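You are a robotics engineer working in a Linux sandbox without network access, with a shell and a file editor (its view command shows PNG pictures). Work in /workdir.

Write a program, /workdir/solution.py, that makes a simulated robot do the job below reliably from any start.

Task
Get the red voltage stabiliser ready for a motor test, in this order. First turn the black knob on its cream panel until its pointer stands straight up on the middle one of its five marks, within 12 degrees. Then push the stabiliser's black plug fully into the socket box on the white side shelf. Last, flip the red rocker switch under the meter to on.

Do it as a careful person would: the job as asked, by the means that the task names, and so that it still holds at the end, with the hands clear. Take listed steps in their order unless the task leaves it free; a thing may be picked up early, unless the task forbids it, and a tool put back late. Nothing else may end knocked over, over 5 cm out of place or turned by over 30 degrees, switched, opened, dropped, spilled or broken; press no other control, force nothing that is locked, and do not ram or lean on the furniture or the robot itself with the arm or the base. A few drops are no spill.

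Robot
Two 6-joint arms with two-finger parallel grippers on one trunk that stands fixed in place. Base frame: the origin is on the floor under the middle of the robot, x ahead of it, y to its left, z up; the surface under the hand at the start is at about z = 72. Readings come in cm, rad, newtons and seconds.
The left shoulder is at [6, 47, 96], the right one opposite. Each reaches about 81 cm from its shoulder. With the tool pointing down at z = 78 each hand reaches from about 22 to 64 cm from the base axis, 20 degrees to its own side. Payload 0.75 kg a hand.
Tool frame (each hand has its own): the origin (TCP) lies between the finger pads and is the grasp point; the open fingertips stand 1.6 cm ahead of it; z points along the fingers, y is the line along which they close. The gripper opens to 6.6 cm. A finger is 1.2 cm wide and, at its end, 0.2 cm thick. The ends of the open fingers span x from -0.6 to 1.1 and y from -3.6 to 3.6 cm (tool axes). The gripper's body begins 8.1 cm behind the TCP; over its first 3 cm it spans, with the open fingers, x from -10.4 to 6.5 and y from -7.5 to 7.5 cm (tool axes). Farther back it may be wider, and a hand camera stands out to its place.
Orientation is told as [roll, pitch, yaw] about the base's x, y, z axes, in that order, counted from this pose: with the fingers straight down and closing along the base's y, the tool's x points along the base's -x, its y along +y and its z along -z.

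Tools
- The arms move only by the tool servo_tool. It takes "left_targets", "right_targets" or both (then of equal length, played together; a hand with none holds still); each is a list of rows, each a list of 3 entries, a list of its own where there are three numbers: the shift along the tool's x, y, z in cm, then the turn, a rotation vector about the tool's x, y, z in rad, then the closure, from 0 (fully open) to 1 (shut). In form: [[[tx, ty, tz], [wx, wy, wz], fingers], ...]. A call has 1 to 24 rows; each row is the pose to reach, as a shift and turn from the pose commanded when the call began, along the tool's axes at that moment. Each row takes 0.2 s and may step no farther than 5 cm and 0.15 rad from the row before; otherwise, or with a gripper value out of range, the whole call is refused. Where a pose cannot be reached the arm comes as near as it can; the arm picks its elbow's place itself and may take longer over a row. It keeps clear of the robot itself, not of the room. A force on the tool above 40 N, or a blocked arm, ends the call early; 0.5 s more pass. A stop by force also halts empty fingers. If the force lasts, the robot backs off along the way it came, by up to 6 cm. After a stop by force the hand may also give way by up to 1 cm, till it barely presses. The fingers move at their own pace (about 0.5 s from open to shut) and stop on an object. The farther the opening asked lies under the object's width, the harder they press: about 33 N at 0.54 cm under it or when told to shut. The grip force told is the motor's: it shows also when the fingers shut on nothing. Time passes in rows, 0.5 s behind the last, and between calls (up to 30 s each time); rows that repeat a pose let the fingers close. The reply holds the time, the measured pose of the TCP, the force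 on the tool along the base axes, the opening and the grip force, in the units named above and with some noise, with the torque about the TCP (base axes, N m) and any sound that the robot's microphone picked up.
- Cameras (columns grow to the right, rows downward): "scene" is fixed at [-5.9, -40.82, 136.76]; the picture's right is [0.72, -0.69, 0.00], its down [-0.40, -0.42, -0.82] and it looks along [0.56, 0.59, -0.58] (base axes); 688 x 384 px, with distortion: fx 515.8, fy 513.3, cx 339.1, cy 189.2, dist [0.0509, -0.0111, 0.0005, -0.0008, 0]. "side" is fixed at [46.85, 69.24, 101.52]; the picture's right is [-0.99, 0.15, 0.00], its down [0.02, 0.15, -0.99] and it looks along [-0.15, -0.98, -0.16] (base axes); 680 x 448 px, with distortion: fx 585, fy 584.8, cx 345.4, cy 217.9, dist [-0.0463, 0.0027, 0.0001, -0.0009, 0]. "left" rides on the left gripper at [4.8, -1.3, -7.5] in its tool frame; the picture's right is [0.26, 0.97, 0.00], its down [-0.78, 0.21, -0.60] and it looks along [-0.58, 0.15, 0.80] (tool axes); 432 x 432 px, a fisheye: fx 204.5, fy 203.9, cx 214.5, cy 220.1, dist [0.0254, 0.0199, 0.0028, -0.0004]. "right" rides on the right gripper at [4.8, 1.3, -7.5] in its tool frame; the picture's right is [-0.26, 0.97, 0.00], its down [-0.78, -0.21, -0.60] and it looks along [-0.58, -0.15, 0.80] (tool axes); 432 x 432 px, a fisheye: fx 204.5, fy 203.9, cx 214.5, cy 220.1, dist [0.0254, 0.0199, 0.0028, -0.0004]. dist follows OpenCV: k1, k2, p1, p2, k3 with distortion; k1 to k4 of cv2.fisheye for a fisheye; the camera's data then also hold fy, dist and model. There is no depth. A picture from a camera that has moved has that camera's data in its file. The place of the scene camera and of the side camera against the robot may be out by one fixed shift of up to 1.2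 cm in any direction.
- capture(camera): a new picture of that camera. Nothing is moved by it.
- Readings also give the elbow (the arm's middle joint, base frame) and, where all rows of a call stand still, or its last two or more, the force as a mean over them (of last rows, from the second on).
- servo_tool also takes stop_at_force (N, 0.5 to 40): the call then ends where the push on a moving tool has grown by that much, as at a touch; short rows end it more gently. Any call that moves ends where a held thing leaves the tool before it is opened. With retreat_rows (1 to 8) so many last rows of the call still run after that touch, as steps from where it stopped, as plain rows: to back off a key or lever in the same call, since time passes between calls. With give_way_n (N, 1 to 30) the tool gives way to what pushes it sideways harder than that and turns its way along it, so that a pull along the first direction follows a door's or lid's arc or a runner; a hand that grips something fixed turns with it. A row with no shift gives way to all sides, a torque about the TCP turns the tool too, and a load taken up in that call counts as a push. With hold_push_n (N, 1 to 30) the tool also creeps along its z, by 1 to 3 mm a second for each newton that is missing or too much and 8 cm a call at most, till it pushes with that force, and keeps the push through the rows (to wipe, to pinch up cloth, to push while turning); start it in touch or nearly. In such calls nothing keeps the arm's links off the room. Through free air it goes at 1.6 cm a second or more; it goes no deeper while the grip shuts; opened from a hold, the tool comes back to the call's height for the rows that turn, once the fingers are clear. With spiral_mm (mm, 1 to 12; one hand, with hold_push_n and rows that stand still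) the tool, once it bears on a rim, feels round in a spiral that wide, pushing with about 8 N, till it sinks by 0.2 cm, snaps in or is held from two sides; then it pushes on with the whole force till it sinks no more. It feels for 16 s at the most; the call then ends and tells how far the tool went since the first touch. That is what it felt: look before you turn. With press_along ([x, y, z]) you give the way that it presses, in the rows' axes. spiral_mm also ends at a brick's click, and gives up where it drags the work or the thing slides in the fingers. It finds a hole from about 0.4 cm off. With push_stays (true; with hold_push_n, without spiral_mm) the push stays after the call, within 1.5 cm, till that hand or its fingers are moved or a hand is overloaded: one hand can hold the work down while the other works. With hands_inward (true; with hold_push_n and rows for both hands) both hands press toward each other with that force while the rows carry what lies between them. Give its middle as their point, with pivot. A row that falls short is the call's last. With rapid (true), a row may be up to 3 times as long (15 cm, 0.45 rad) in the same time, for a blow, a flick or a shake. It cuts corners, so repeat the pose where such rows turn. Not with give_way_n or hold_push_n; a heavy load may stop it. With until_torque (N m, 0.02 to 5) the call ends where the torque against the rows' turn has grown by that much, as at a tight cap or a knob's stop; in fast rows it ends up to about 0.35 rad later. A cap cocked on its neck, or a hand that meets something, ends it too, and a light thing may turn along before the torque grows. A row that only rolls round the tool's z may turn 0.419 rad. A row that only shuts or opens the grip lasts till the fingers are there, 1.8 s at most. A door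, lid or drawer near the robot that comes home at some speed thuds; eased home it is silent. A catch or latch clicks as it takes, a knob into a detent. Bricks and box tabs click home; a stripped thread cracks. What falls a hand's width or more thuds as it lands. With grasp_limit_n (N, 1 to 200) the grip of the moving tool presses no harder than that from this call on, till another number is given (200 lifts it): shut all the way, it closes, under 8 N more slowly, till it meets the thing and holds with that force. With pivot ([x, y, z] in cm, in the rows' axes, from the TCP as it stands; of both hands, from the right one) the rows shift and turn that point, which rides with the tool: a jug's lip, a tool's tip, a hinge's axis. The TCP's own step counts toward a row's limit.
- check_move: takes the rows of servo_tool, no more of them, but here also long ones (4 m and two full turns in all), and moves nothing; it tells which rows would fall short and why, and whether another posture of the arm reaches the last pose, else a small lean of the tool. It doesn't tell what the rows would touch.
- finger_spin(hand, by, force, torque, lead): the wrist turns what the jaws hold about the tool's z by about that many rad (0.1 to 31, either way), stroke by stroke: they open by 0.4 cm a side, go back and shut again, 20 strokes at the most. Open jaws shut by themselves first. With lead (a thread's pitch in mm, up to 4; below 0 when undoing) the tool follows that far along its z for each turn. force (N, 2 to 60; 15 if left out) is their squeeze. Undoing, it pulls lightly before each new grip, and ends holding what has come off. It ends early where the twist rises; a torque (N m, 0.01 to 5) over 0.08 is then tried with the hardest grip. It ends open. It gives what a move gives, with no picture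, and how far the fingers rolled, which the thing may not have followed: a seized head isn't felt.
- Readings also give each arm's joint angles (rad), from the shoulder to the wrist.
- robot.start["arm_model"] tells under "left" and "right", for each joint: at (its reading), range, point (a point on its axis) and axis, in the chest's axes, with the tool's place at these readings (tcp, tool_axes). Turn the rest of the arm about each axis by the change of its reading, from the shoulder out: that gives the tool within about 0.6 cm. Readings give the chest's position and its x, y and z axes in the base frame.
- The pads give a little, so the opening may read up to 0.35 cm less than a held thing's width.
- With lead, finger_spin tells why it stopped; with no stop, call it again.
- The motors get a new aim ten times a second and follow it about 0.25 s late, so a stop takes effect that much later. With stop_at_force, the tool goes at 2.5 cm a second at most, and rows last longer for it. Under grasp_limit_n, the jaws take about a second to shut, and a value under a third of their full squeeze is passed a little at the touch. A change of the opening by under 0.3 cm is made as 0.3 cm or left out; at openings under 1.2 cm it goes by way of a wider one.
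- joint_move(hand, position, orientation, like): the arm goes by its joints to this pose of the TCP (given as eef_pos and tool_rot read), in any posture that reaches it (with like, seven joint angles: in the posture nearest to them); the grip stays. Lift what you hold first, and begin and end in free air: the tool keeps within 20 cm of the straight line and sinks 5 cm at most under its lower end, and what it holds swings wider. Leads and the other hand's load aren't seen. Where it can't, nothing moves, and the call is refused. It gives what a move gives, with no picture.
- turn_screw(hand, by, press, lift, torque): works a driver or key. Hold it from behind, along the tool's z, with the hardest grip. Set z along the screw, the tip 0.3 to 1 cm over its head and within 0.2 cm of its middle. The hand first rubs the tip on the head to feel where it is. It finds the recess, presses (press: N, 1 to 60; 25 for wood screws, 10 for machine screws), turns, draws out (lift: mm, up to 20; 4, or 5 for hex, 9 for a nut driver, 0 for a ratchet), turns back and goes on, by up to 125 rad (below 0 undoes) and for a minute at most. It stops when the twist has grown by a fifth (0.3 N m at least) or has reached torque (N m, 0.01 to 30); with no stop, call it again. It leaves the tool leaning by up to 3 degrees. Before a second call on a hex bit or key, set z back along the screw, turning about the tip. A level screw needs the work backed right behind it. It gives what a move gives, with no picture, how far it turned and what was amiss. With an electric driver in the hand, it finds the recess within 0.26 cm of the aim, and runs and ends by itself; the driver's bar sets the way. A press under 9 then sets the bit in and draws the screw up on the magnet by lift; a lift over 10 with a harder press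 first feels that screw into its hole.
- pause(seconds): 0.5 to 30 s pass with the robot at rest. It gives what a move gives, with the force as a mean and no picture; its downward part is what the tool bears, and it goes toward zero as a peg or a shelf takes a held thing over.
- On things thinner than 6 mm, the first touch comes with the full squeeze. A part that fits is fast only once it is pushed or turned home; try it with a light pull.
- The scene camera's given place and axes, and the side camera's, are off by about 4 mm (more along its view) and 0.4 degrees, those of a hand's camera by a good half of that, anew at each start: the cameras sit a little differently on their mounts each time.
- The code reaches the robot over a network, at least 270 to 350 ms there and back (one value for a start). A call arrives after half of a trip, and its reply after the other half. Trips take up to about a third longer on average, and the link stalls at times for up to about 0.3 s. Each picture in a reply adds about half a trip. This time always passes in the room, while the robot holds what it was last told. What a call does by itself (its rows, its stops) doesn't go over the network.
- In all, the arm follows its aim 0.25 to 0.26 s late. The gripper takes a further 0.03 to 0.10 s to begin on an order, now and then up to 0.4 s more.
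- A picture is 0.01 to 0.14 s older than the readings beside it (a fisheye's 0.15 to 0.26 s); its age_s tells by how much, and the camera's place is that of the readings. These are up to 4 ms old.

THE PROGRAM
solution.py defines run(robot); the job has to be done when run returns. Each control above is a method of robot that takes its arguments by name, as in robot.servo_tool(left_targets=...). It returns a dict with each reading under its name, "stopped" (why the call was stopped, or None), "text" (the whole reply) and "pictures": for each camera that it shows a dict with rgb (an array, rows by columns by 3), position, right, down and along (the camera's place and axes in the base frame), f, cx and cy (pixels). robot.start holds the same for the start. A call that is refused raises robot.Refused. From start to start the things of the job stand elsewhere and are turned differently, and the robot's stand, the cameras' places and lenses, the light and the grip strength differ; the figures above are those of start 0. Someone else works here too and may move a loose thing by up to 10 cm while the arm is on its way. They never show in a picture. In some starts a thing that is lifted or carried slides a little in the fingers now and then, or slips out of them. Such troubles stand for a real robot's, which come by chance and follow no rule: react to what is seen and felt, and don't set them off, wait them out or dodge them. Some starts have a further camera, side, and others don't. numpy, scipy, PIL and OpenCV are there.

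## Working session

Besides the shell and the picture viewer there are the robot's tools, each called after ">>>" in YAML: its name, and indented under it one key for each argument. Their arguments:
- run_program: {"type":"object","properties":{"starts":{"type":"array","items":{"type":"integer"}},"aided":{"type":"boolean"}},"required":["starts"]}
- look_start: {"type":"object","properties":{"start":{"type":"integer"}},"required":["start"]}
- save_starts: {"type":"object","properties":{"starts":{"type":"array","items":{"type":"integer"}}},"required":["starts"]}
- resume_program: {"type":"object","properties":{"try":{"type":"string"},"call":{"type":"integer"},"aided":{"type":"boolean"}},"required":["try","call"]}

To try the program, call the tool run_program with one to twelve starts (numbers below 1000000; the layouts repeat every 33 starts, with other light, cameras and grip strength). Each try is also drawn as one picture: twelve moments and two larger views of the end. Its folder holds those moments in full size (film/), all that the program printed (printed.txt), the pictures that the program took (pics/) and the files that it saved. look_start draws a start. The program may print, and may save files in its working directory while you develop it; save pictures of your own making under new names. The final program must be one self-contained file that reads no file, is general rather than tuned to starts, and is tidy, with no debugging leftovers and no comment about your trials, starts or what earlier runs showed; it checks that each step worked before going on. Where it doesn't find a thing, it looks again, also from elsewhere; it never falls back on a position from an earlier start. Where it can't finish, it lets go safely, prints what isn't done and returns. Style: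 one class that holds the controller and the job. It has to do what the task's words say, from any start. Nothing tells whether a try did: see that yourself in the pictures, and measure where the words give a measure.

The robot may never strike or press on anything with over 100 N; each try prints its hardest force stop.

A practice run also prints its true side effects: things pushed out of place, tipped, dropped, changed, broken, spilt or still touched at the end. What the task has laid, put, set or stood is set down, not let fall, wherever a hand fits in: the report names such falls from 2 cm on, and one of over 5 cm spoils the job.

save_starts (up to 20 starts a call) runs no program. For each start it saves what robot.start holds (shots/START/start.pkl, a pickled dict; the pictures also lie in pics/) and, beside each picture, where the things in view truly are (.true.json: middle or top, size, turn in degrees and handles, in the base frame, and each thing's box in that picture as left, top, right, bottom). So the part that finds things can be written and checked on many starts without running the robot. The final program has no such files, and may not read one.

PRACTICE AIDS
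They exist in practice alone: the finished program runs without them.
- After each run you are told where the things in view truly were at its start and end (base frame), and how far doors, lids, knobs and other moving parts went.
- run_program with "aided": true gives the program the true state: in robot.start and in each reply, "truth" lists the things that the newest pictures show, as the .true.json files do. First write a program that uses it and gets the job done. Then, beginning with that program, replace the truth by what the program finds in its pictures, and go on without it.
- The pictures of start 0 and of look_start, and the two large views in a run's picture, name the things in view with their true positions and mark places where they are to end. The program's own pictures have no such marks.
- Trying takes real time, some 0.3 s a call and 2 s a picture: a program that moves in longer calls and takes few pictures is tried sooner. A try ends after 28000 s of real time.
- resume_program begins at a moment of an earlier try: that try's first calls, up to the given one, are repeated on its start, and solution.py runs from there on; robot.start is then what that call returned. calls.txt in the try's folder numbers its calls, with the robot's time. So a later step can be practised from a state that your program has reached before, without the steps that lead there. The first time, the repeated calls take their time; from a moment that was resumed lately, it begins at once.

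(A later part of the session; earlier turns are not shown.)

```bash
cd /workdir && cat src/30_arm* src/40_control*
```

```text
# ---------------------------------------------------------------------------- the arms
# Joints, from the shoulder out: waist, shoulder, elbow, forearm roll, wrist pitch, wrist roll.

# How far the command has to lead each joint while its angle falls (first row) or rises.
# Lifting at the shoulder takes a lead that grows with the reach; it is given for 57 cm.
LAG = np.array([[-3, -33, -7, -5, -8, -3], [3, 10, 10, 3, 3, 5]]) / 1000
STRAIGHT = 0.12  # a wrist that is bent less than this can't be steered by poses of the tool


def camera_place(pic):
    left, _, right = np.linalg.svd(np.column_stack([pic["right"], pic["down"], pic["along"]]))
    return pose(pic["position"], left @ right)


def tool_reading(readings, hand):
    turn = Rotation.from_euler("xyz", readings[hand + "_tool_rot"]).as_matrix()
    return pose(readings[hand + "_eef_pos"], turn @ TOOL_DOWN)


def describe_arm(start, hand):
    """The arm's build, and its state as the controller keeps it."""
    model = start["arm_model"][hand]
    points, axes = np.array(model["point"]), np.array(model["axis"])
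    upper, fore, tool = points[3] - points[1], points[5] - points[3], model["tcp"] - points[5]
    sign = np.sign([axes[0, 2], 1, 1, axes[4] @ fore, 1, axes[6] @ tool])
    heading = sign[0] * model["at"][0]
    aim = tool_reading(start, hand)
    return SimpleNamespace(
        hand=hand, sign=sign, shoulder=points[1] + start["chest position"],
        links=np.linalg.norm([upper, fore, tool], axis=1),
        crook=np.arctan2(upper[:2] @ (np.cos(heading), np.sin(heading)), upper[2]) - model["at"][1],
        limits=np.sort(np.delete(model["range"], 2, 0) * sign[:, None], 1),
        told_mount=inv(aim) @ camera_place(start["pictures"][hand]), mount=None,
        offset=np.zeros(6), calibrated=False, lag=LAG.copy(), aim=aim, closure=0.0, holding=0.0)


def chain(arm, q):
    """Tool poses, elbows and wrists for rows of joint angles."""
    q = np.atleast_2d(q)

    def link(length, slope):
        return length * np.column_stack([np.sin(slope) * np.cos(q[:, 0]),
                                         np.sin(slope) * np.sin(q[:, 0]), np.cos(slope)])

    elbows = arm.shoulder + link(arm.links[0], q[:, 1] + arm.crook)
    wrists = elbows + link(arm.links[1], q[:, 1] + q[:, 2])
    turns = (Rotation.from_euler("ZY", np.column_stack([q[:, 0], q[:, 1] + q[:, 2]]))
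             * Rotation.from_euler("ZYZ", q[:, 3:])).as_matrix()
    tools = np.tile(np.eye(4), (len(q), 1, 1))
    tools[:, :3, :3], tools[:, :3, 3] = turns, wrists + arm.links[2] * turns[:, :, 2]
    return tools, elbows, wrists


def forward(arm, q):
    return chain(arm, q)[0][0]


def twist(A, B):
    """The shift and turn from pose A to pose B, in A's axes."""
    step = inv(A) @ B
    return np.r_[step[:3, 3], rotvec(step)]


def polished(arm, q, T):
    """The joint angles q, corrected a little so that they give the tool pose T."""
    tools = chain(arm, np.vstack([q, q + 1e-5 * np.eye(6)]))[0]
    weight = np.repeat([1.0, 20.0], 3)
    slopes = np.array([twist(tools[0], tool) * weight for tool in tools[1:]]) / 1e-5
    return q + np.linalg.solve(slopes @ slopes.T + 4 * np.eye(6), slopes @ (twist(tools[0], T) * weight))


def slack(arm, q):
    """How far the joints are from their stops and the elbow from being too straight.

    A stretched arm reads its own friction as a force that is large enough to stop it.
    """
    read = q - arm.offset
    return min((read - arm.limits[:, 0]).min(), (arm.limits[:, 1] - read).min(),
               (read[2] - arm.crook - 0.6) / 2)


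def postures(arm, T, margin=0.04):
    """The joint angles, with the wrist bent either way, that give the tool pose T."""
    upper, fore, tool = arm.links
    wrist = T[:3, 3] - tool * T[:3, 2] - arm.shoulder
    span = np.linalg.norm(wrist)
    if not 10 < span < upper + fore - 0.05:
        return []
    heading = np.arctan2(wrist[1], wrist[0])
    lift = np.arccos(wrist[2] / span) - np.arccos((upper ** 2 + span ** 2 - fore ** 2) / (2 * upper * span))
    bend = np.pi - np.arccos((upper ** 2 + fore ** 2 - span ** 2) / (2 * upper * fore))
    M = (pose(turn=UP * heading) @ pose(turn=(0, lift + bend, 0)))[:3, :3].T @ T[:3, :3]
    both = [np.array([heading, lift - arm.crook, bend + arm.crook,
                      np.arctan2(way * M[1, 2], way * M[0, 2]), way * np.arccos(np.clip(M[2, 2], -1, 1)),
                      np.arctan2(way * M[2, 1], -way * M[2, 0])]) for way in (1, -1)]
    return [q for q in both if slack(arm, q) >= margin]


def follow(arm, q, poses, margin=0.0):
    """The joint angles through these poses from q on, or None if the arm can't follow them."""
    path = []
    for T in poses:
        options = [p for p in postures(arm, T, margin) if np.abs(p - q).max() < 0.7]
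        if not options:
            return None
        q = options[0]
        path.append(q)


def line(A, B, step=0.7, turn=0.05):
    """Poses along the straight way from A (left out) to B."""
    count = int(max(np.divide(gap(A, B), (step, turn)))) + 1
    return [blend(A, B, (k + 1) / count) for k in range(count)]


def joint_line(arm, a, b, step=3.0, turn=0.11):
    tools = chain(arm, np.linspace(a, b, 7))[0]
    far, angle = 6 * np.max([gap(A, B) for A, B in zip(tools, tools[1:])], 0)
    count = int(max(far / step, angle / turn, np.abs(b - a).max() / 0.2)) + 1
    return np.linspace(a, b, count + 1)[1:]


def balls(arm, q, opening):
    """Spheres (centres for each row of q, radii) that fill the arm; 13 for fingers and load first."""
    finger = [(0.25, 0.1, 1.1, 0.5), (0, 0.3, -0.8, 1), (-1, 0.6, -3.3, 1.2), (1, 0.6, -3.3, 1.2),
              (-1.8, 1, -5.8, 1.4), (1.8, 1, -5.8, 1.4)]
    hand = np.array(
        [(x, side * (opening / 2 + y), z, r) for side in (-1, 1) for x, y, z, r in finger]
        + [(1.2, 0, 2, 2) if arm.holding else (0, 0, -9, 1)]
        + [(x, y, -9.6, 1.6) for x in (-1.8, 1.8) for y in (-6.2, -3, 0, 3, 6.2)]
        + [(x, y, z, 1.5) for y in (-1.1, 1.1) for x, z in ((-9, -10.3), (-7, -9.6), (-8.6, -12.5))]
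        + [(5, arm.told_mount[1, 3], -8.3, 1.7), (0, 0, -13, 3.5), (0, 0, -17, 3.3), (-5, 0, -13, 2)])
    tools, elbows, wrists = chain(arm, q)
    t = np.linspace(0, 1, 7)[:, None]
    centres = np.concatenate([hand[:, :3] @ tools[:, :3, :3].transpose(0, 2, 1) + tools[:, None, :3, 3],
                              elbows[:, None] + t * (wrists - elbows)[:, None],
                              arm.shoulder + t[3:] * (elbows - arm.shoulder)[:, None]], 1)
    return centres, np.r_[hand[:, 3], np.full(11, 3.5)]


def aimed(target, heading, pitch, distance):
    """A tool pose that points at a target from this far, with the camera on its lower side."""
    level = np.array([np.cos(heading), np.sin(heading), 0])
    z = level * np.cos(pitch) - UP * np.sin(pitch)
    return facing(target - distance * z, z, -level - UP)


def rests(arm):
    """Tool poses, high up and near the shoulder, in which an arm is out of the way."""
    inward = -np.sign(arm.shoulder[1])
    return [aimed(arm.shoulder + (reach * np.cos(turn), inward * reach * np.sin(turn), 8), inward * turn, 75 * DEG, 0)
            for turn in (0.4, 0.7, 1.0) for reach in (23, 19)]


def backed(T, distance):
    return T @ pose((0, 0, -distance))


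def lifted(T, height):
    return pose(UP * height) @ T


def bearing(v):
    return np.arctan2(v[1], v[0])


class Job:
    """Controls the two arms and does the job with them.

    Joint angles and tool poses in here are the true ones: the readings plus the joint offsets
    that the hand cameras have shown. A step that can't be finished raises RuntimeError.
    """

    def __init__(self, robot):
        self.robot, self.now = robot, robot.start
        self.left, self.right = self.arms = [describe_arm(robot.start, hand) for hand in HANDS]
        self.panel = self.socket = self.grip = self.plug_place = None
        self.sightings, self.false_sockets, self.heard = [], [], []
        self.knob_set = self.latched = self.powered = False
        self.restands = 0

    # ------------------------------------------------------------------------ moving

    def joints(self, arm, reading=None):
        reading = tool_reading(self.now, arm.hand) if reading is None else reading
        return polished(arm, np.delete(self.now[arm.hand + "_joint angles"], 2) * arm.sign, reading) + arm.offset

    def tool(self, arm):
        return forward(arm, self.joints(arm))

    def opening(self, arm):
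        return self.now[arm.hand + "_opening"]

    def held(self, arm):
        """The pose of the plug in this hand."""
        return self.tool(arm) @ inv(self.grip)

    def take_reply(self, arm, reply, aim):
        """Keep track of the command, the sounds and the load; tells whether the move ran to its end.

        The plug snaps as it goes home and pops if it comes out again.
        """
        self.now = reply
        arm.aim = tool_reading(reply, arm.hand) if reply["stopped"] else aim
        for sound in re.findall(r"\w+", " ".join(re.findall(r"(?m)^heard(.*)", reply["text"]))):
            self.heard.append(sound)
            self.latched = {"snap": True, "pop": False}.get(sound, self.latched)
        if arm.holding and self.opening(arm) < arm.holding - 0.5:
            arm.holding, self.plug_place = 0, self.held(arm)[:3, 3]
            raise RuntimeError("the plug has slipped out of the fingers")
        return not reply["stopped"]

    def send(self, arm, poses):
        """Command these poses, one a row; tells whether all of them were played."""
        steps, self.heard = [], []
        for A, B in zip([arm.aim] + poses, poses):
            steps += line(A, B, 4.8, 0.145)
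        for first in range(0, len(steps), 24):
            part = steps[first:first + 24]
            rows = [twist(arm.aim, T).reshape(2, 3).tolist() + [arm.closure] for T in part]
            if not self.take_reply(arm, self.robot.servo_tool(**{arm.hand + "_targets": rows}), part[-1]):
                return False
            if "out of reach" in self.now["text"]:
                # Where the command has ended is unknown, so set it anew.
                arm.aim = tool_reading(self.now, arm.hand)
                self.swing(arm, self.joints(arm))
                return False
        return True

    def swing(self, arm, q):
        """Go by the joints to a posture close by."""
        command = q - arm.offset + arm.lag.mean(0)
        T = forward(arm, command)
        reply = self.robot.joint_move(
            hand=arm.hand, position=T[:3, 3].tolist(), like=np.insert(command * arm.sign, 2, 0).tolist(),
            orientation=Rotation.from_matrix(T[:3, :3] @ TOOL_DOWN).as_euler("xyz").tolist())
        return self.take_reply(arm, reply, T)

    def drive(self, arm, path, free=True):
        """Play a path of joint angles, with each joint led by the lag that its friction causes.

        In free air, what is left of the way at the end corrects the lags.
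        """
        turned, way, commands = self.joints(arm), np.zeros(6), []
        for q, tool in zip(path, chain(arm, path)[0]):
            way = np.where(np.abs(q - turned) > 0.0015, np.sign(q - turned), way)
            turned = np.where((q - turned) * way > 0, q, turned)
            reach, lag = np.linalg.norm((tool[:3, 3] - arm.shoulder)[:2]), arm.lag.copy()
            lag[0, 1] *= reach / 57
            commands.append(q - arm.offset + lag.mean(0) + way * (lag[1] - lag[0]) / 2)
        played = self.send(arm, list(chain(arm, commands + commands[-1:] * 2)[0]))
        if played and free and reach > 35 and not self.heard:
            short = (path[-1] - self.joints(arm)) * (0.6, 0.8, 0.6, 0.15, 0.25, 0.15)
            arm.lag = np.clip(arm.lag + short * [way < 0, way > 0], LAG - 0.02, LAG + 0.02)
        return played

    def glide(self, arm, *goals, free=True, step=0.7):
        """Move the tool along straight lines, by this far a row."""
        poses = [T for A, B in zip((self.tool(arm),) + goals, goals) for T in line(A, B, step)]
        path = follow(arm, self.joints(arm), poses)
        if path is None:
            raise RuntimeError(f"the {arm.hand} arm can't follow a straight line")
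        return self.drive(arm, path, free)

    def settle(self, arm, goal, within=0.2, point=(0, 0, 0), tries=5):
        """Go straight to a pose and correct with the big joints until a point of the tool is there."""
        self.glide(arm, goal)
        for _ in range(tries):
            q = self.joints(arm)
            places = chain(arm, np.vstack([q, q + 1e-4 * np.eye(6)[:3]]))[0] @ np.r_[point, 1]
            miss = apply(goal, point) - places[0, :3]
            if np.linalg.norm(miss) < within or self.heard:
                return
            q[:3] += np.linalg.solve((places[1:, :3] - places[0, :3]).T / 1e-4, miss)
            self.drive(arm, [q])

    def set_fingers(self, arm, opening):
        closure = 1 - opening / WIDE
        if closure != arm.closure:
            arm.closure = closure
            self.send(arm, [arm.aim] * 4)

    def let_go(self, arm, opening=WIDE):
        """Stop pushing, open the fingers and draw them back."""
        self.drive(arm, [self.joints(arm)], free=False)
        arm.holding = 0
        self.set_fingers(arm, opening)
        self.withdraw(arm)

    def withdraw(self, arm):
        """Draw the fingers back, or else up, and open them wide."""
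        tool = self.tool(arm)
        for goal in (backed(tool, 4), lifted(backed(tool, 2.5), 2), backed(tool, 2), lifted(tool, 2)):
            path = follow(arm, self.joints(arm), line(tool, goal))
            if path is not None and self.drive(arm, path):
                break
        self.set_fingers(arm, WIDE)

    def clearance(self, arm, path, reaching=False, floor=LOOSE_HEIGHT):
        """The free room round the arm at each posture.

        With `reaching`, the fingers and what they hold don't count. Up to `floor` over the bench
        there may be loose things.
        """
        centres, radii = balls(arm, path, arm.holding or WIDE * (1 - arm.closure))
        boxes = [(np.eye(4), (-20, -58, 78), (17.6, 58, 84))]
        if self.panel is not None:
            boxes += [(self.panel, *CASE), (self.panel, KNOB - (1.9, 1.9, 0), KNOB + (1.9, 1.9, 2.4))]
        if self.socket is not None:
            boxes += [(self.socket, (-4.7, -4.7, -9), (4.7, 4.7, 0)), (self.socket, *PIPE)]
        room = np.min([box_distance(centres, *box) for box in boxes], 0)
        other = self.right if arm is self.left else self.left
        others, other_radii = balls(other, self.joints(other), WIDE)
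        apart = np.linalg.norm(centres[:, :, None] - others[0], axis=-1) - other_radii - 2
        room = np.min([room, apart.min(-1), centres[..., 2] - BENCH - floor], 0) - radii
        return room[:, 13 * reaching:].min(1)

    def route(self, arm, goal, want):
        """A path of joint angles to `goal` that keeps `want` clear, or nearly what its ends have."""
        start = self.joints(arm)
        ends, rooms = chain(arm, [start, goal])[0], self.clearance(arm, [start, goal])

        def through(*stops):
            stops = [q for q in stops if q is not None]
            path = np.vstack([joint_line(arm, a, b) for a, b in zip(stops, stops[1:])])
            away = np.linalg.norm(chain(arm, path)[0][:, None, :3, 3] - ends[:, :3, 3], axis=-1)
            need = np.minimum((rooms - 0.3 + 0.15 * away).min(1), want)
            return path if (self.clearance(arm, path) >= need).all() else None

        def raised_from(q, back, up):
            path = follow(arm, q, line(forward(arm, q), lifted(backed(forward(arm, q), back), up), 2), 0.03)
            return None if path is None or back + up == 0 else path[-1]

        lifts = [(0, 0), (5, 0), (3, 5), (0, 10), (6, 12)]
        for via in [None] + postures(arm, rests(arm)[0])[:1]:
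            for first, last in sorted(itertools.product(lifts, lifts), key=np.sum):
                path = through(start, raised_from(start, *first), via, raised_from(goal, *last), goal)
                if path is not None:
                    return path
        random = np.random.default_rng(0)
        for spread in np.linspace(0.1, 0.6, 150):
            via = (start + goal) / 2 + spread * random.normal(size=6)
            if slack(arm, via) > 0.05:
                path = through(start, raised_from(start, 4, 2), via, raised_from(goal, 4, 2), goal)
                if path is not None:
                    return path
        return None

    def margin(self, arm):
        """The room to keep: more while the arm's offsets aren't known."""
        return 2.5 if arm.calibrated else 4.5

    def cruise(self, arm, path):
        """Play a path in free air. Rows can't take the wrist through its straight posture, so it swings there."""
        bend = np.r_[self.joints(arm)[4], path[:, 4]] - arm.offset[4]
        across = np.flatnonzero(bend[1:] * np.sign(bend[0]) < -STRAIGHT)
        if not len(across):
            return self.drive(arm, path)
        last = across[0]
        first = max(np.flatnonzero(bend[:last + 1] * np.sign(bend[0]) > STRAIGHT), default=0)
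        return ((first == 0 or self.drive(arm, path[:first])) and self.swing(arm, path[last])
                and self.cruise(arm, path[min(last + 1, len(path) - 1):]))

    def travel(self, arm, goal):
        """Go to a posture through free air; tells whether there was a way."""
        for _ in range(3):
            path = self.route(arm, goal, self.margin(arm))
            if path is None:
                return False
            self.cruise(arm, path)
            if self.now["stopped"]:
                raise RuntimeError(f"the {arm.hand} arm met something on its way")
            if np.abs(self.joints(arm) - goal).max() < 0.3:
                return True
        return False

    def visit(self, arm, poses, room=None):
        """Go to the first of these tool poses that is in reach and has room."""
        room = self.margin(arm) - 1 if room is None else room
        for T in poses:
            options = [q for q in postures(arm, T) if abs(q[3]) < 2.2 and abs(q[4]) > 1.5 * STRAIGHT]
            for q in sorted(options, key=lambda q: np.abs(q - self.joints(arm)).sum()):
                if self.clearance(arm, q)[0] >= room and self.travel(arm, q):
                    return True
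        return False

    def park(self, arm):
        """Draw the arm back, out of the other one's way."""
        if min(gap(self.tool(arm), T)[0] for T in rests(arm)) > 3 and not self.visit(arm, rests(arm), 5):
            raise RuntimeError(f"the {arm.hand} arm has no way back")

    def plan(self, arm, poses, floor=LOOSE_HEIGHT):
        """The best way to lead the tool through these poses: its merit and its first posture."""
        best = -np.inf, None
        steps = [T for A, B in zip(poses, poses[1:]) for T in line(A, B, 2, 0.15)]
        for q in postures(arm, poses[0]):
            path = follow(arm, q, steps, 0.05)
            if path is None:
                continue
            path = np.vstack([q, path])
            room = self.clearance(arm, path, True, floor).min()
            if room > 0.4:
                straight_wrist = max(0.3 - np.abs(path[:, 4]).min(), 0)
                stretched = max(0.2 - min(slack(arm, p) for p in path), 0)
                merit = min(room, 2) - 8 * straight_wrist - 8 * stretched - 0.4 * np.abs(path[:, 3]).max()
                best = max(best, (merit, q), key=lambda option: option[0])
        return best
```

```bash
cd /workdir && cat src/50_look* src/60_knob* src/65_find*
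```

```text
    # ------------------------------------------------------------------------ looking

    def hand_view(self, arm, pic):
        q = self.joints(arm, camera_place(pic) @ inv(arm.told_mount))
        view = make_view(pic, forward(arm, q) @ arm.mount)
        view.arm, view.read = arm, q - arm.offset
        hide_fingers(view, forward(arm, q), self.opening(arm))
        return view

    def look(self, arm):
        return self.hand_view(arm, self.robot.capture(camera=arm.hand)["pictures"][arm.hand])

    def room_views(self):
        """What the fixed cameras show now."""
        pics = [self.robot.capture(camera=name)["pictures"][name]
                for name in self.robot.start["pictures"] if name not in HANDS]
        return [make_view(pic, camera_place(pic)) for pic in pics]

    def view_from(self, arm, target, heading, turns, pitches, distances):
        """Point the hand at a target from the first of these sides that is in reach."""
        return self.visit(arm, [aimed(target, heading + turn * DEG, pitch * DEG, distance)
                                for distance in distances for turn in turns for pitch in pitches])

    def fit(self, view, shape, guess, spread, radius):
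        """Find a shape near a guess: gives its pose and how well it fits."""
        T, fit, shown = locate(view, shape, guess, spread, radius)
        return T, fit * min(shown + 0.5, 1)

    def fit_mount(self, arm):
        """Find out from the open fingers in its picture where the camera sits on the hand."""
        view = make_view(self.robot.start["pictures"][arm.hand], arm.told_mount)
        shifts = itertools.product(np.linspace(-0.6, 0.6, 5), np.linspace(-0.6, 0.6, 5), (-0.4, 0, 0.4))
        fits = [refine(view, finger_shape, T, [0.25] * 3 + [0.005] * 3, np.eye(4))
                for _, T, _ in search(view, finger_shape, [pose(shift) for shift in shifts], 1, 3, 1)]
        T, fit, _ = max(fits, key=lambda found: found[1])
        arm.mount = inv(T) @ arm.told_mount if fit > 0.55 else arm.told_mount

    def calibrate(self):
        """Fit both arms' joint offsets, and the level panel and socket, to all sightings."""
        def placed(T, change):
            return pose(T[:3, 3] + change[:3], pose(turn=UP * change[3])[:3, :3] @ T[:3, :3])

        def misses(x):
            things = {"panel": placed(self.panel, x[12:16]), "socket": placed(self.socket, x[16:])}
            rows = [x[:12] / 0.03, x[12:] / np.tile((5, 5, 5, 0.3), 2),
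                    [(things["panel"][2, 3] - BENCH) / 0.3, (things["socket"][2, 3] - SOCKET_TOP) / 0.4]]
            for arm, read, name, seen in self.sightings:
                T = forward(arm, read + (x[:6] if arm is self.left else x[6:12])) @ arm.mount @ seen
                middle = pose((0, 8 * (name == "panel"), 0))
                spread = np.repeat([0.06 + 0.006 * np.linalg.norm(seen[:3, 3]), 0.012], 3)
                miss = twist(things[name] @ middle, T @ middle) / spread
                rows.append(miss / (1 + (miss / 3) ** 2) ** 0.25)
            return np.concatenate(rows)

        x = least_squares(misses, np.r_[self.left.offset, self.right.offset, np.zeros(8)]).x
        self.left.offset, self.right.offset = x[:6], x[6:12]
        self.panel, self.socket = placed(self.panel, x[12:16]), placed(self.socket, x[16:])

    def note(self, view, name, T):
        """Take a sighting into the calibration; gives the thing's pose as this view now has it."""
        seen = inv(view.place) @ T
        self.sightings.append((view.arm, view.read, name, seen))
        self.calibrate()
        view.arm.calibrated = True
        view.place = forward(view.arm, view.read + view.arm.offset) @ view.arm.mount
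        return view.place @ seen

    def sighted(self, name):
        return sum(sighting[2] == name for sighting in self.sightings)

    def forget(self, name):
        self.sightings = [sighting for sighting in self.sightings if sighting[2] != name]

    def see_panel(self, arm):
        """Look at the panel from where the hand is: gives the view and the panel's pose, or None."""
        view = self.look(arm)
        if not self.sighted("panel"):
            spread, radius = (4, 2, 4, 0.08, 0.25, 0.08), 90
        elif not arm.calibrated:
            spread, radius = (2, 2, 2, 0.08, 0.08, 0.08), 60
        else:
            spread, radius = (0.8, 0.8, 0.8, 0.04, 0.04, 0.04), 30
        T, fit = self.fit(view, panel_shape, self.panel, spread, radius)
        return view, self.note(view, "panel", T) if fit > 0.58 else None

    def study_panel(self, arm):
        """Look at the panel from afar and then from nearer, from other sides if it isn't found."""
        for distance, pitches in ((17, (50, 40, 60)), (9, (40, 50, 30))):
            for turns in ((0, 15, -15, 30, -30), (25, 45, 60), (-25, -45, -60)):
                target, heading = apply(self.panel, (0, 8, 0)), bearing(-self.panel[:3, 2])
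                if (self.view_from(arm, target, heading, turns, pitches, (distance, distance + 4))
                        and self.see_panel(arm)[1] is not None):
                    break
            else:
                self.forget("panel")
                raise RuntimeError("the stabiliser's panel wasn't found")

    def read_panel(self, arm, reader, spot):
        """What `reader` makes of a spot on the panel, from where the hand is or else from other sides."""
        for side in (None, (0, 35), (15, 45), (-15, 45), (0, 55)):
            target, heading = apply(self.panel, spot), bearing(-self.panel[:3, 2])
            if side is None or self.view_from(arm, target, heading + side[0] * DEG,
                                              (0, 10, -10, 20, -20, 35, -35), side[1:], (6, 9)):
                view, panel = self.see_panel(arm)
                reading = None if panel is None else reader(view, panel)
                if reading is not None:
                    return reading
        raise RuntimeError("the panel can't be read")

    def find_socket(self, views):
        """The likeliest socket in these pictures: level, its x axis pointing away from the stabiliser."""
        def near(point):
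            return np.linalg.norm(point - self.panel[:3, 3]) < 55 and 18 < point[0] < 80

        stances = [pose(UP * SOCKET_TOP, UP * turn * DEG) for turn in range(0, 180, 10)]
        found = agreed([scan(view, socket_shape, stances, near, [1.5] * 3 + [0.05] * 3) for view in views], 0.35)
        if not found:
            raise RuntimeError("no socket is in sight")
        T = min(found, key=lambda T: sum(gap(T, U)[0] < 4 for U in self.false_sockets))
        return facing(T[:3, 3], UP, T[:3, 0] * np.sign(T[:3, 0] @ (T[:3, 3] - self.panel[:3, 3])))

    def see_socket(self, arm, view=None):
        view = view or self.look(arm)
        spread, radius = [([2] * 3 + [0.08, 0.08, 0.15], 60), ([0.6] * 3 + [0.03] * 3, 25),
                          ([0.25] * 3 + [0.01] * 3, 10)][min(self.sighted("socket"), 2)]
        T, fit = self.fit(view, socket_shape, self.socket, spread, radius)
        return self.note(view, "socket", T) if fit > 0.5 else None

    def study_socket(self, arm):
        """Look at the socket from afar and then from nearer, from other sides if it isn't found."""
        for distance in (16, 7):
            for turns in ((0, 15, -15), (25, 40), (-25, -40)):
                target = self.socket[:3, 3]
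                if (self.view_from(arm, target, bearing(target - arm.shoulder), turns, (55, 48, 65),
                                   (distance, distance + 3, distance + 6))
                        and self.see_socket(arm) is not None):
                    break
            else:
                self.forget("socket")
                self.false_sockets.append(self.socket)
                raise RuntimeError("the socket wasn't found")

    def survey(self):
        """Find the stabiliser and the socket roughly, unless a hand has seen them from close by."""
        if self.sighted("panel") and self.sighted("socket"):
            return
        if self.panel is None:
            views = [self.hand_view(self.arms[HANDS.index(name)], pic) if name in HANDS
                     else make_view(pic, camera_place(pic)) for name, pic in self.robot.start["pictures"].items()]
        else:
            views = self.room_views() + [self.look(arm) for arm in self.arms] + self.side_views()
        if not self.sighted("panel"):
            self.panel = find_case(views)
        if not self.sighted("socket"):
            self.socket = self.find_socket(views)

    def side_views(self):
        """Pictures that each hand takes from high up, ahead and to its own side."""
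        views = []
        for arm in self.arms:
            for turn in (50, 20):
                heading = -np.sign(arm.shoulder[1]) * turn * DEG
                place = arm.shoulder + (36 * np.cos(heading), 36 * np.sin(heading), 3)
                if self.view_from(arm, place, heading, (0,), (75, 65), (0, 4)):
                    views.append(self.look(arm))
            self.park(arm)
        return views

    # ------------------------------------------------------------------------ the knob

    def knob_plan(self, arm, panel, turn):
        """The best way to turn the knob clockwise: merit, first posture, pitch and middle roll."""
        options = []
        for pitch, middle in itertools.product((35, 28, 42), range(-30, 31, 10)):
            grips = [knob_grip(panel, pitch * DEG, middle * DEG + part * turn) for part in (0.5, 0.25, 0, -0.25, -0.5)]
            merit, q = self.plan(arm, [backed(grips[0], 4)] + grips + [backed(grips[-1], 4)])
            options.append((merit - 0.01 * abs(middle) - 0.03 * abs(pitch - 35), q, pitch * DEG, middle * DEG))
        return max(options, key=lambda option: option[0])

    def turn_knob(self, arm, turn):
        _, q, pitch, middle = self.knob_plan(arm, self.panel, turn)
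        if q is None or not self.travel(arm, q):
            raise RuntimeError("the knob is out of reach")
        panel = self.see_panel(arm)[1]
        panel = self.panel if panel is None else panel
        grips = [knob_grip(panel, pitch, middle + part * turn) for part in np.linspace(0.5, -0.5, 9)]
        self.glide(arm, backed(grips[0], 1.5))
        self.settle(arm, grips[0])
        self.set_fingers(arm, SHUT)
        if 2.5 < self.opening(arm) < 4.2:
            self.glide(arm, *grips[1:], free=False)
        self.set_fingers(arm, WIDE)
        self.withdraw(arm)

    def set_knob(self):
        """Turn the knob stroke by stroke until its pointer is seen to stand straight up."""
        arm = max(self.arms, key=lambda arm: self.knob_plan(arm, self.panel, 40 * DEG)[0])
        self.study_panel(arm)
        for stroke in range(8):
            angle = self.read_panel(arm, pointer_angle, KNOB)
            if abs(angle) < (5 if stroke < 5 else 8) * DEG:
                self.knob_set = True
                return
            self.turn_knob(arm, -angle / np.ceil(abs(angle) / (48 * DEG)))
        raise RuntimeError("the knob doesn't come to its middle mark")

    # ------------------------------------------------------------------------ finding the plug

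    def plug_candidates(self, views, middle, radius, fallen=False):
        """What looks like the plug: standing on the bench or, if it may have fallen, beside it too."""
        def within(point, low, high):
            return (np.linalg.norm(point - middle) < radius and point[0] > 16
                    and low < apply(inv(self.socket), point)[0] < high)

        def search_level(view, height, low, high, leans, play):
            stances = [pose(UP * height, UP * turn * DEG) @ pose(turn=np.multiply(lean, DEG))
                       for turn in range(0, 360, 15) for lean in leans]
            found = scan(view, plug_shape, stances, lambda point: within(point, low - 3, high + 3),
                         [1.5] * 3 + [play] * 3)
            return [(fit, T) for fit, T in found if within(T[:3, 3], low, high)]

        upright = [(0, 0, 0)]
        levels = [(BENCH + PIN_END, -100, BENCH_EDGE + 1, upright, 0.05)]
        if fallen:
            leaning = upright + [(25, 0, 0), (-25, 0, 0), (0, 25, 0), (0, -25, 0)]
            levels += [(SHELF + PIN_END - 0.4, BENCH_EDGE, 9, leaning, 0.15), (SOCKET_TOP + 1.5, -6, 6, leaning, 0.15)]
        found = agreed([[item for level in levels for item in search_level(view, *level)] for view in views], 0.45)
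        solids = [(self.panel, *CASE)] + [(self.socket, *box) for box in FURNITURE]
        return [T for T in found if min(box_distance(T[:3, 3], *solid) for solid in solids) > 0]

    def see_plug(self, view, guess, play=1):
        spread = play * np.array([0.6, 0.6, 0.35, 0.1, 0.06, 0.15])
        return self.fit(view, plug_shape, guess, spread, int(20 * play))

    def confirm_plug(self, arm, first, guess):
        """Look at a supposed plug from a second side; gives its pose if both pictures show it."""
        target = guess[:3, 3]
        heading = bearing(target - first.place[:3, 3])
        if not self.view_from(arm, target, heading, (35, -35, 25, -25, 50, -50, 10, -10), (55, 65, 45), (7, 10, 14)):
            return None
        second, options = self.look(arm), []
        for turn in (0, np.pi):
            T, fit = self.see_plug(first, guess @ pose(turn=UP * turn))
            U, other = self.see_plug(second, T)
            far, askew = gap(T, U)
            options.append((fit + other - 0.1 * far - 0.5 * askew, min(fit, other), U))
        score, fit, plug = max(options, key=lambda option: option[0])
        return plug if score > 1.05 and fit > 0.5 else None

    def find_plug(self, arm, views):
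        """Look where the fixed cameras show the plug, where it last was, and then all round."""
        fallen = self.plug_place is not None
        places = [T[:3, 3] for T in self.plug_candidates(views, self.panel[:3, 3], 50)[:2]]
        if fallen:
            places.insert(1, np.r_[self.plug_place[:2], BENCH])
        places += [apply(self.socket, (x, y, -1)) for x, y in ((-6, 9), (-6, -3), (-18, 11), (-18, 0), (-30, 11))]
        for tried, target in enumerate(places):
            if self.view_from(arm, target, bearing(target - arm.shoulder),
                              (0, 20, -20, 40, -40), (60, 50, 70), (10, 13, 18)):
                view = self.look(arm)
                for guess in self.plug_candidates([view], target, 16, fallen or tried > 1)[:2]:
                    plug = self.confirm_plug(arm, view, guess) if self.see_plug(view, guess)[1] > 0.55 else None
                    if plug is not None:
                        self.plug_place = plug[:3, 3]
                        return plug
        raise RuntimeError("the plug wasn't found")
```

```bash
cd /workdir && cat src/70_plug* src/80_switch* src/90_run*; cat dev/tr.py dev/lib.py dev/c13.py dev/resume.sh
```

```text
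    # ------------------------------------------------------------------------ taking the plug

    def socket_plan(self, grip):
        """The best way to put the plug in with this grip: merit, first posture, turn in the socket."""
        options = []
        for turn in (0, np.pi):
            seat = self.socket @ pose(UP * SEATED, UP * turn) @ grip
            options.append(self.plan(self.left, [lifted(seat, 4), seat, backed(seat, 3)], 1) + (turn,))
        return max(options, key=lambda option: option[0])

    def socket_grips(self):
        """The grips with which the plug can be put in, each with its merit."""
        grips = [plug_grip(side, tilt * DEG) for side in (1, -1) for tilt in (35, 31, 39, 43)]
        return [(merit, grip) for grip in grips for merit in self.socket_plan(grip)[:1] if merit > -1]

    def take_plan(self, arm, plug, grip, opening):
        """The way to take the plug with this grip, or with one a little higher if that has no room.

        Gives the merit, the first posture and the grip.
        """
        solids = [(self.panel, *CASE)] + [(self.socket, *box) for box in FURNITURE]
        for higher in (0, 0.3, 0.55) if opening > 4 else (0,):
            tool = plug @ lifted(grip, higher)
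            fingers = np.vstack([apply(backed(tool, back), finger_edges(opening)) for back in (0, 1, 2)])
            if min(box_distance(fingers, *solid).min() for solid in solids) > 0.15:
                poses = [backed(tool, 5), tool, lifted(tool, max(CARRY_HEIGHT - plug[2, 3], 1.5))]
                merit, q = self.plan(arm, poses, np.clip(plug[2, 3] - BENCH, 0, 3))
                return merit - higher, q, lifted(grip, higher)
        return -np.inf, None, grip

    def pick_plan(self, plug, grips, turns=(0,)):
        """The best of these grips for taking the plug: merit, first posture, grip.

        The hand may come askew by one of these turns; the shutting fingers then turn the plug.
        """
        options = [(-np.inf, None, None)]
        for (worth, grip), turn in itertools.product(grips, turns):
            merit, q, grip = self.take_plan(self.left, plug, pose(turn=UP * turn * DEG) @ grip, WIDE)
            options.append((min(merit, worth) + 0.2 * (merit + worth) - 0.04 * abs(turn), q, grip))
        return max(options, key=lambda option: option[0])

    def take_plug(self, arm, plug, q, grip, opening=WIDE):
        """Go to the plug, looking at it on the way, shut the fingers on it and lift it."""
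        if not self.travel(arm, q):
            raise RuntimeError("there is no way to the plug")
        for back in (2.3, 0):
            plug, fit = self.see_plug(self.look(arm), plug)
            if fit < 0.48:
                raise RuntimeError("the plug isn't where it was")
            if not back:
                self.set_fingers(arm, opening)
            self.settle(arm, backed(plug @ grip, back), 0.25)
        self.set_fingers(arm, SHUT)
        if abs(self.opening(arm) - (3.3 if opening > 4 else 0.9)) > 0.5:
            self.let_go(arm, opening)
            raise RuntimeError("the fingers missed the plug")
        arm.holding, self.grip = self.opening(arm), inv(plug) @ self.tool(arm)
        self.lift_plug(arm)

    def lift_plug(self, arm):
        rise = CARRY_HEIGHT - self.held(arm)[2, 3]
        if rise > 0.5:
            self.glide(arm, lifted(self.tool(arm), rise), free=False)

    def carry(self, arm, q):
        """Take what the hand holds to a posture, straight if the arm can do that."""
        path = follow(arm, self.joints(arm), line(self.tool(arm), forward(arm, q), 1.5, 0.08), 0.03)
        if path is None or np.abs(path[-1] - q).max() > 0.1 or self.clearance(arm, path, floor=0).min() < 0.5:
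            return self.travel(arm, q)
        return self.drive(arm, path)

    def stands(self, plug, grips):
        """Poses on the bench from which these grips can take the plug, however its cord turns it.

        Gives the best ones, each with its worth.
        """
        turns, stands = np.arange(-80, 81, 20), []
        middle = np.clip(apply(inv(self.panel), plug[:3, 3]), (-8, PIN_END, 10), (0, PIN_END, 21))
        for x, z in itertools.product((-2.5, 0, 2.5, 5), (-3, 0, 3)):
            place = apply(self.panel, middle + (x, 0, z))
            poses = [pose(place, UP * (bearing(plug[:3, 0]) + turn * DEG)) for turn in turns]
            merits = np.clip([self.pick_plan(T, grips)[0] for T in poses], 0, 1)
            for turn, T in zip(turns[2:-2], poses[2:-2]):
                likely = np.exp(-((turns - 0.7 * turn) / 35) ** 2) + 0.05
                stands.append((10 * np.average(merits, weights=likely) - 0.25 * gap(plug, T)[0] - 0.02 * abs(turn), T))
        return sorted(stands, key=lambda stand: -stand[0])[:24]

    def stand_plan(self, arm, grip, stands):
        """The best way to set the plug down on one of these stands: merit, first posture, stand."""
        options = []
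        for worth, stand in stands:
            merit, q = self.plan(arm, [lifted(stand @ grip, 2.5), stand @ grip, backed(stand @ grip, 4)], 2)
            options.append((min(merit, 1) + worth, q, stand))
        return max(options, key=lambda option: option[0])

    def stand_plug(self, arm, stands):
        """Set the plug down on the bench."""
        self.lift_plug(arm)
        _, q, stand = self.stand_plan(arm, self.grip, stands)
        if q is None or not self.carry(arm, q):
            raise RuntimeError("there is no place to set the plug down")
        self.glide(arm, stand @ self.grip, free=False)
        self.plug_place = stand[:3, 3]
        self.let_go(arm)

    def restand_plan(self, plug, stands):
        """The best way to take the plug for setting it down again: arm, first posture, grip, opening."""
        holds = [(0.02 * tilt + 0.1 * opening, plug_grip(side, tilt * DEG), opening)
                 for side in (1, -1) for tilt in (35, 25, 12) for opening in (WIDE, 4.8)]
        holds += [(-2 - 0.02 * abs(roll), sleeve_grip(side, tilt * DEG, roll * DEG), 2.4)
                  for side, tilt in ((1, 40), (1, 25), (1, 10), (-1, 10), (-1, 25)) for roll in (0, 15, -15, 30, -30)]
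        options = [(-np.inf,)]
        for arm, (worth, grip, opening) in itertools.product(self.arms, holds):
            merit, q, grip = self.take_plan(arm, plug, grip, opening)
            if q is not None:
                options.append((min(merit, 1) + worth + self.stand_plan(arm, grip, stands)[0], arm, q, grip, opening))
        best = max(options, key=lambda option: option[0])
        if np.isinf(best[0]):
            raise RuntimeError("the plug is out of reach")
        return best[1:]

    def restand_plug(self, plug, grips):
        """Move a plug that can't be taken for the socket as it stands."""
        self.restands += 1
        self.park(self.left)
        stands = self.stands(plug, grips)
        arm, q, grip, opening = self.restand_plan(plug, stands)
        if not arm.calibrated:
            self.study_panel(arm)
        self.take_plug(arm, plug, q, grip, opening)
        self.stand_plug(arm, stands)

    # ------------------------------------------------------------------------ plugging in

    def see_held(self, arm, view):
        """Measure how the plug sits in the fingers, where it may have slid."""
        tool, held = view.place @ inv(arm.mount), inv(self.grip)
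        guess = tool @ facing(held[:3, 3] * (1, 0, 1), held[:3, 2] * (1, 0, 1), held[:3, 0] * (0, 1, 0))
        plug, fit = self.fit(view, plug_shape, guess, (0.15, 0.3, 0.3, 0.12, 0.03, 0.03), 15)
        if fit < 0.68:
            wider = self.fit(view, plug_shape, guess, (0.15, 0.8, 0.8, 0.4, 0.03, 0.03), 30)
            plug, fit = max((plug, fit + 0.04), wider, key=lambda found: found[1])
        if fit < 0.45:
            raise RuntimeError("the plug can't be made out in the fingers")
        self.grip = inv(plug) @ tool
        hide_plug(view, plug)

    def align_plug(self, arm, turn):
        """Hold the pins straight over the holes; gives the socket's pose as the hand sees it."""
        socket = self.socket @ pose(turn=UP * turn)
        for height in (PIN_END + 1.5, PIN_END + 0.8, PIN_END + 0.8, PIN_END + 0.8):
            self.settle(arm, lifted(socket, height) @ self.grip, 0.2, inv(self.grip)[:3, 3])
            view = self.look(arm)
            self.see_held(arm, view)
            seen = self.see_socket(arm, view)
            socket = pose((self.socket if seen is None else seen)[:3, 3], self.socket[:3, :3]) @ pose(turn=UP * turn)
            far, askew = gap(self.held(arm), lifted(socket, PIN_END + 0.8))
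            if far < 0.4 and askew < 3 * DEG:
                break
        return socket

    def push_plug(self, arm, socket):
        """Lower the plug and push until it snaps in, or until it sinks past its seat."""
        for height, within in ((PIN_END, 0.2), (SEATED + 0.5, 0.1)):
            self.settle(arm, lifted(socket, height) @ self.grip, within, inv(self.grip)[:3, 3])
        for depth in (0.35, 0.7, 1.05, 1.4):
            height = (inv(socket) @ self.held(arm))[2, 3]
            if self.latched or (depth > 1 and height < SEATED - 0.45):
                return
            self.glide(arm, lifted(socket, SEATED - depth) @ self.grip, free=False)

    def insert_plug(self, arm):
        """Carry the plug over and push it home; after a miss, lift it and aim again."""
        self.see_held(arm, self.look(arm))
        _, q, turn = self.socket_plan(self.grip)
        if q is None or not self.carry(arm, q):
            raise RuntimeError("there is no way to the socket with this grip")
        for x, y in ((0, 0), (0, 0), (0, 0.2), (0, -0.2), (0.2, 0), (-0.2, 0)):
            self.push_plug(arm, self.align_plug(arm, turn) @ pose((x, y, 0)))
            if self.latched:
                return
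            self.glide(arm, lifted(self.tool(arm), 2.5), free=False)
        raise RuntimeError("the plug doesn't go home")

    def plug_shows(self, arm, seat):
        """Whether the plug is seen in its seat, from where the hand is or else from other sides."""
        target = seat[:3, 3]
        for turn in (None, 20, -20, 0):
            if turn is None or self.view_from(arm, target, bearing(target - arm.shoulder), (turn,), (50, 60), (7, 10)):
                if self.fit(self.look(arm), plug_shape, seat, [0.3] * 3 + [0.03] * 3, 15)[1] > 0.5:
                    return True
        return False

    def plug_in(self):
        """Put the plug in with the hand on the socket's side, or first stand it where that hand can."""
        arm, views = self.left, self.room_views()
        if not arm.calibrated or not self.sighted("panel"):
            self.study_panel(arm)
        if self.sighted("socket") < 2:
            self.study_socket(arm)
        grips = self.socket_grips()
        plug = self.find_plug(arm, views)
        merit, q, grip = self.pick_plan(plug, grips, (0, 9, -9))
        if merit < 0.3 - 0.7 * self.restands:
            self.restand_plug(plug, grips)
        else:
            self.take_plug(arm, plug, q, grip)
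            self.insert_plug(arm)
            seat = self.held(arm)
            self.let_go(arm)
            self.latched = self.latched and self.plug_shows(arm, seat)

    # ------------------------------------------------------------------------ the switch

    def rocker_plan(self, arm):
        """The best way to press the rocker: merit, first posture, the tool's pitch and heading."""
        options = []
        for pitch, turn in itertools.product((34, 28, 39), (0, 12, -12, 24, -24)):
            touch = rocker_touch(self.panel, pitch * DEG, turn * DEG, 0.3)
            merit, q = self.plan(arm, [backed(touch, 5), touch], 2)
            options.append((merit - 0.02 * abs(turn), q, pitch * DEG, turn * DEG))
        return max(options, key=lambda option: option[0])

    def press_rocker(self, arm):
        """Press the rocker's upper half with the shut fingertips, a little deeper until it clicks."""
        _, q, pitch, turn = self.rocker_plan(arm)
        if q is None or not self.travel(arm, q):
            raise RuntimeError("the switch is out of reach")
        panel = self.see_panel(arm)[1]
        panel = self.panel if panel is None else panel
        self.set_fingers(arm, SHUT)
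        self.glide(arm, rocker_touch(panel, pitch, turn, 2.5))
        for height in (0.45, 0.15, -0.15):
            self.settle(arm, rocker_touch(panel, pitch, turn, 1.6), 0.15, FINGERTIP)
            if not self.glide(arm, rocker_touch(panel, pitch, turn, height), free=False, step=0.3) or self.heard:
                break
        self.glide(arm, rocker_touch(panel, pitch, turn, 1.6))
        self.withdraw(arm)

    def switch_on(self):
        """Make sure that the knob is still set, then press the rocker until the lamp is lit."""
        arm = max(self.arms, key=lambda arm: self.rocker_plan(arm)[0])
        self.study_panel(arm)
        if abs(self.read_panel(arm, pointer_angle, KNOB)) > 10 * DEG:
            self.knob_set = False
            raise RuntimeError("the knob has left its mark")
        for _ in range(3):
            self.press_rocker(arm)
            if self.read_panel(arm, lamp_lit, LAMP):
                self.powered = True
                return
        raise RuntimeError("the lamp stays dark")

    # ------------------------------------------------------------------------ the job

    def steps_left(self):
        steps = [(self.knob_set, self.set_knob, "the knob isn't set"),
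                 (self.latched, self.plug_in, "the plug isn't in"),
                 (self.powered, self.switch_on, "the switch isn't on")]
        return [(step, text) for done, step, text in steps if not done]

    def clear_hands(self):
        """Set down what a hand holds, and take both arms out of the way."""
        for arm in self.arms:
            if arm.holding and not self.latched:
                self.stand_plug(arm, self.stands(self.held(arm), self.socket_grips()))
            if arm.closure:
                self.let_go(arm)
        for arm in self.arms:
            self.park(arm)

    def attempt(self, step, *arguments):
        """Run a step; tells whether it went through."""
        try:
            step(*arguments)
        except (RuntimeError, self.robot.Refused) as trouble:
            print("Trouble:", trouble)
            return False
        return True

    def do(self):
        """Do the first step that is still open, and start it afresh if something goes wrong."""
        for arm in self.arms:
            self.fit_mount(arm)
        smooth = self.attempt(self.survey)
        for _ in range(16):
            if not self.steps_left():
                break
            smooth = (self.attempt(self.clear_hands) and (smooth or self.attempt(self.survey))
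                      and self.attempt(self.steps_left()[0][0]))
        if not self.attempt(self.clear_hands):
            for arm in self.arms:
                self.attempt(self.let_go, arm)
                self.attempt(self.park, arm)
        for _, text in self.steps_left():
            print("Not done:", text)


def run(robot):
    Job(robot).do()
exec(open('dev/lib.py').read())
L=loadlog(sys.argv[1]); C=[l for l in L if 'call' in l]; a0=int(sys.argv[2]); a1=int(sys.argv[3]) if len(sys.argv)>3 else 999
for k,l in enumerate(C):
    if not a0<=k<=a1: continue
    r=l['rep']; p=[t for t in r.get('truth') or [] if t['name']=='stabiliser plug']; ps=' plug %s y%.0f t%.0f'%(p[0]['centre'],p[0]['yaw'],p[0]['tilt']) if p else ''
    if l['call']=='capture': print(k,'  cap',l['kw']['camera'],ps); continue
    h='left' if 'left_targets' in l['kw'] or l['kw'].get('hand')=='left' else 'right'; T=tool_reading(r,h)
    print(k,h[0],len(l['kw'].get(h+'_targets',[])),'t%.0f'%r['clock'],T[:3,3].round(1),'az%.0f tilt%.0f'%(bearing(T[:3,2])/DEG,np.arccos(-T[2,2])/DEG),'op',r[h+'_opening'],'F',r[h+'_contact_force'],{a:b for a,b in l['kw'].items() if 'targets' not in a and a!='press_along'} or '',[x for x in r['text'].split('\n') if 'heard' in x] or '',(r['stopped'] or '')[:70])
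import sys,os,pickle,json,glob; sys.path.insert(0,'/workdir/dev')
exec(compile(''.join(open(_f).read() for _f in sorted(glob.glob('/workdir/src/*.py'))),'SRC','exec'))
exec(open('/workdir/dev/hook.py').read()); exec(open('/workdir/dev/cam.py').read())
from mont import mont
from plot import plot
camT=camera_place; toolT=tool_reading
def loadstart(s):
    st=pickle.load(open(f'/workdir/shots/{s}/start.pkl','rb')); st['truth']=[t for f in glob.glob(f'/workdir/shots/{s}/pics/*.true.json') for t in json.load(open(f))['things']]
    return st
def truth(s): return true_frames({t['name']:t for t in loadstart(s%33)['truth']})
def loadlog(run): return pickle.load(open((glob.glob(f'/workdir/runs/{run}/log.pkl') or glob.glob(f'/workdir/runs/{run}*/log.pkl'))[0],'rb'))
def overlay(view,shape,T,half=None,size=432,gain=1.4,others=(),label=None):
    o,px,n=drawn(view,shape,T)
    c=(px.min(0)+px.max(0))/2; half=half or max(20,(px.max(0)-px.min(0)).max()*.6); k=size/(2*half)
    M=np.array([[k,0,size/2-k*c[0]],[0,k,size/2-k*c[1]]])
    rgb=view.rgb[...,::-1]*gain; rgb=rgb.copy(); rgb[...,0]+=40*(1-view.free)
    im=np.clip(cv2.warpAffine(rgb,M,(size,size),flags=cv2.INTER_CUBIC),0,255).astype(np.uint8)
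    for sh,TT,col in list(others)+[(shape,T,None)]:
        o,px,n=drawn(view,sh,TT)
        for p,kind in zip(px,o[:,6]):
            q=M@np.r_[p,1]; cv2.circle(im,(int(q[0]*16),int(q[1]*16)),18,col or [(0,255,0),(0,255,255),(255,0,255)][int(kind)],-1,cv2.LINE_AA,4)
    if label: cv2.putText(im,label,(3,13),0,.45,(255,255,0))
    return im
def startviews(st,cams=('scene','side','left','right')):
    V={}
    for k in cams:
        v=make_view(st['pictures'][k],camT(st['pictures'][k]))
        if k in HANDS: hide_fingers(v,toolT(st,k),6.6)
        V[k]=v
    return V
def logview(L,i):
    l=L[i]; pic=L[l['pic']]['rep']['pictures'][l['hand']]; v=make_view(pic,l['place']); v.free=np.unpackbits(l['free']).reshape(v.free.shape).astype(np.float32); return v
def showfits(run,ids=None,size=300,cols=5,gain=1.4,out='dev/m.png',half=None):
    L=loadlog(run); ids=ids or [i for i,l in enumerate(L) if 'fit' in l]
    mont([overlay(logview(L,i),globals()[L[i]['fit']],L[i]['T'],size=size,gain=gain,half=half,label='%d q%.2f'%(i,L[i]['q'])) for i in ids],out,cols)
def setq(j,a,q):
    T=forward(a,q); j.now[a.hand+'_joint angles']=np.insert(q*a.sign,2,0); j.now[a.hand+'_eef_pos']=T[:3,3]; j.now[a.hand+'_tool_rot']=Rotation.from_matrix(T[:3,:3]@TOOL_DOWN).as_euler('xyz')
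def mock(s):
    st=loadstart(s); j=Job(SimpleNamespace(start=st)); j.now=dict(st); j.panel,j.socket,j.plug=truth(s)
    for a in j.arms:
        a.mount=a.told_mount; inward=-np.sign(a.shoulder[1]); setq(j,a,postures(a,aimed(a.shoulder+(23*np.cos(.4),inward*23*np.sin(.4),8),inward*.4,75*DEG,0))[0])
    return j
exec(open('dev/lib.py').read())
for run in ('010_start2','012_start1','012_start3','013_start13','015_start1'):
    L=loadlog(run); end=L[-1]
    for i,l in enumerate(L):
        if l.get('fit')=='socket_shape' and L[i-1].get('fit')=='plug_shape':
            lp=L[i-1]; v=logview(L,i-1)
            G,qg,_=locate(v,plug_shape,lp['T'],(0.15,0.3,0.3,0.12,0.03,0.03),8); hide_plug(v,G)
            S,qs,_=locate(v,socket_shape,l['T'],[.25]*3+[.01]*3,8)
            tr={t['name']:t for t in L[l['pic']]['rep']['truth']}; T0={t['name']:t for t in L[0]['rep']['truth']}; T0.update(tr)
            _,St,Gt=true_frames(T0); St=St if St[:3,0]@S[:3,0]>0 else St@pose(turn=UP*np.pi)
            e=inv(S)@G; t=inv(St)@Gt
            print(run,i,'q %.2f %.2f'%(qg,qs),'est',e[:3,3],'err',e[:3,3]-t[:3,3],'lean',(e[:2,2]/DEG).round(1),'true tilt',T0['stabiliser plug']['tilt'],'eye',apply(inv(S),v.place[:3,3]).round(0))
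#!/bin/bash
# resume.sh run checkpoint script
cd /workdir; cat src/*.py dev/hook.py dev/$3.py > solution.py
python - $1 $2 <<'PY'
import sys,pickle,base64,zlib
L=pickle.load(open(f'runs/{sys.argv[1]}/log.pkl','rb')); l=[l for l in L if l.get('checkpoint')==sys.argv[2]][int(0)]
open('solution.py','a').write('\nBLOB=%r\n'%base64.b64encode(zlib.compress(l['state']))); print('call',l['at'])
PY
```

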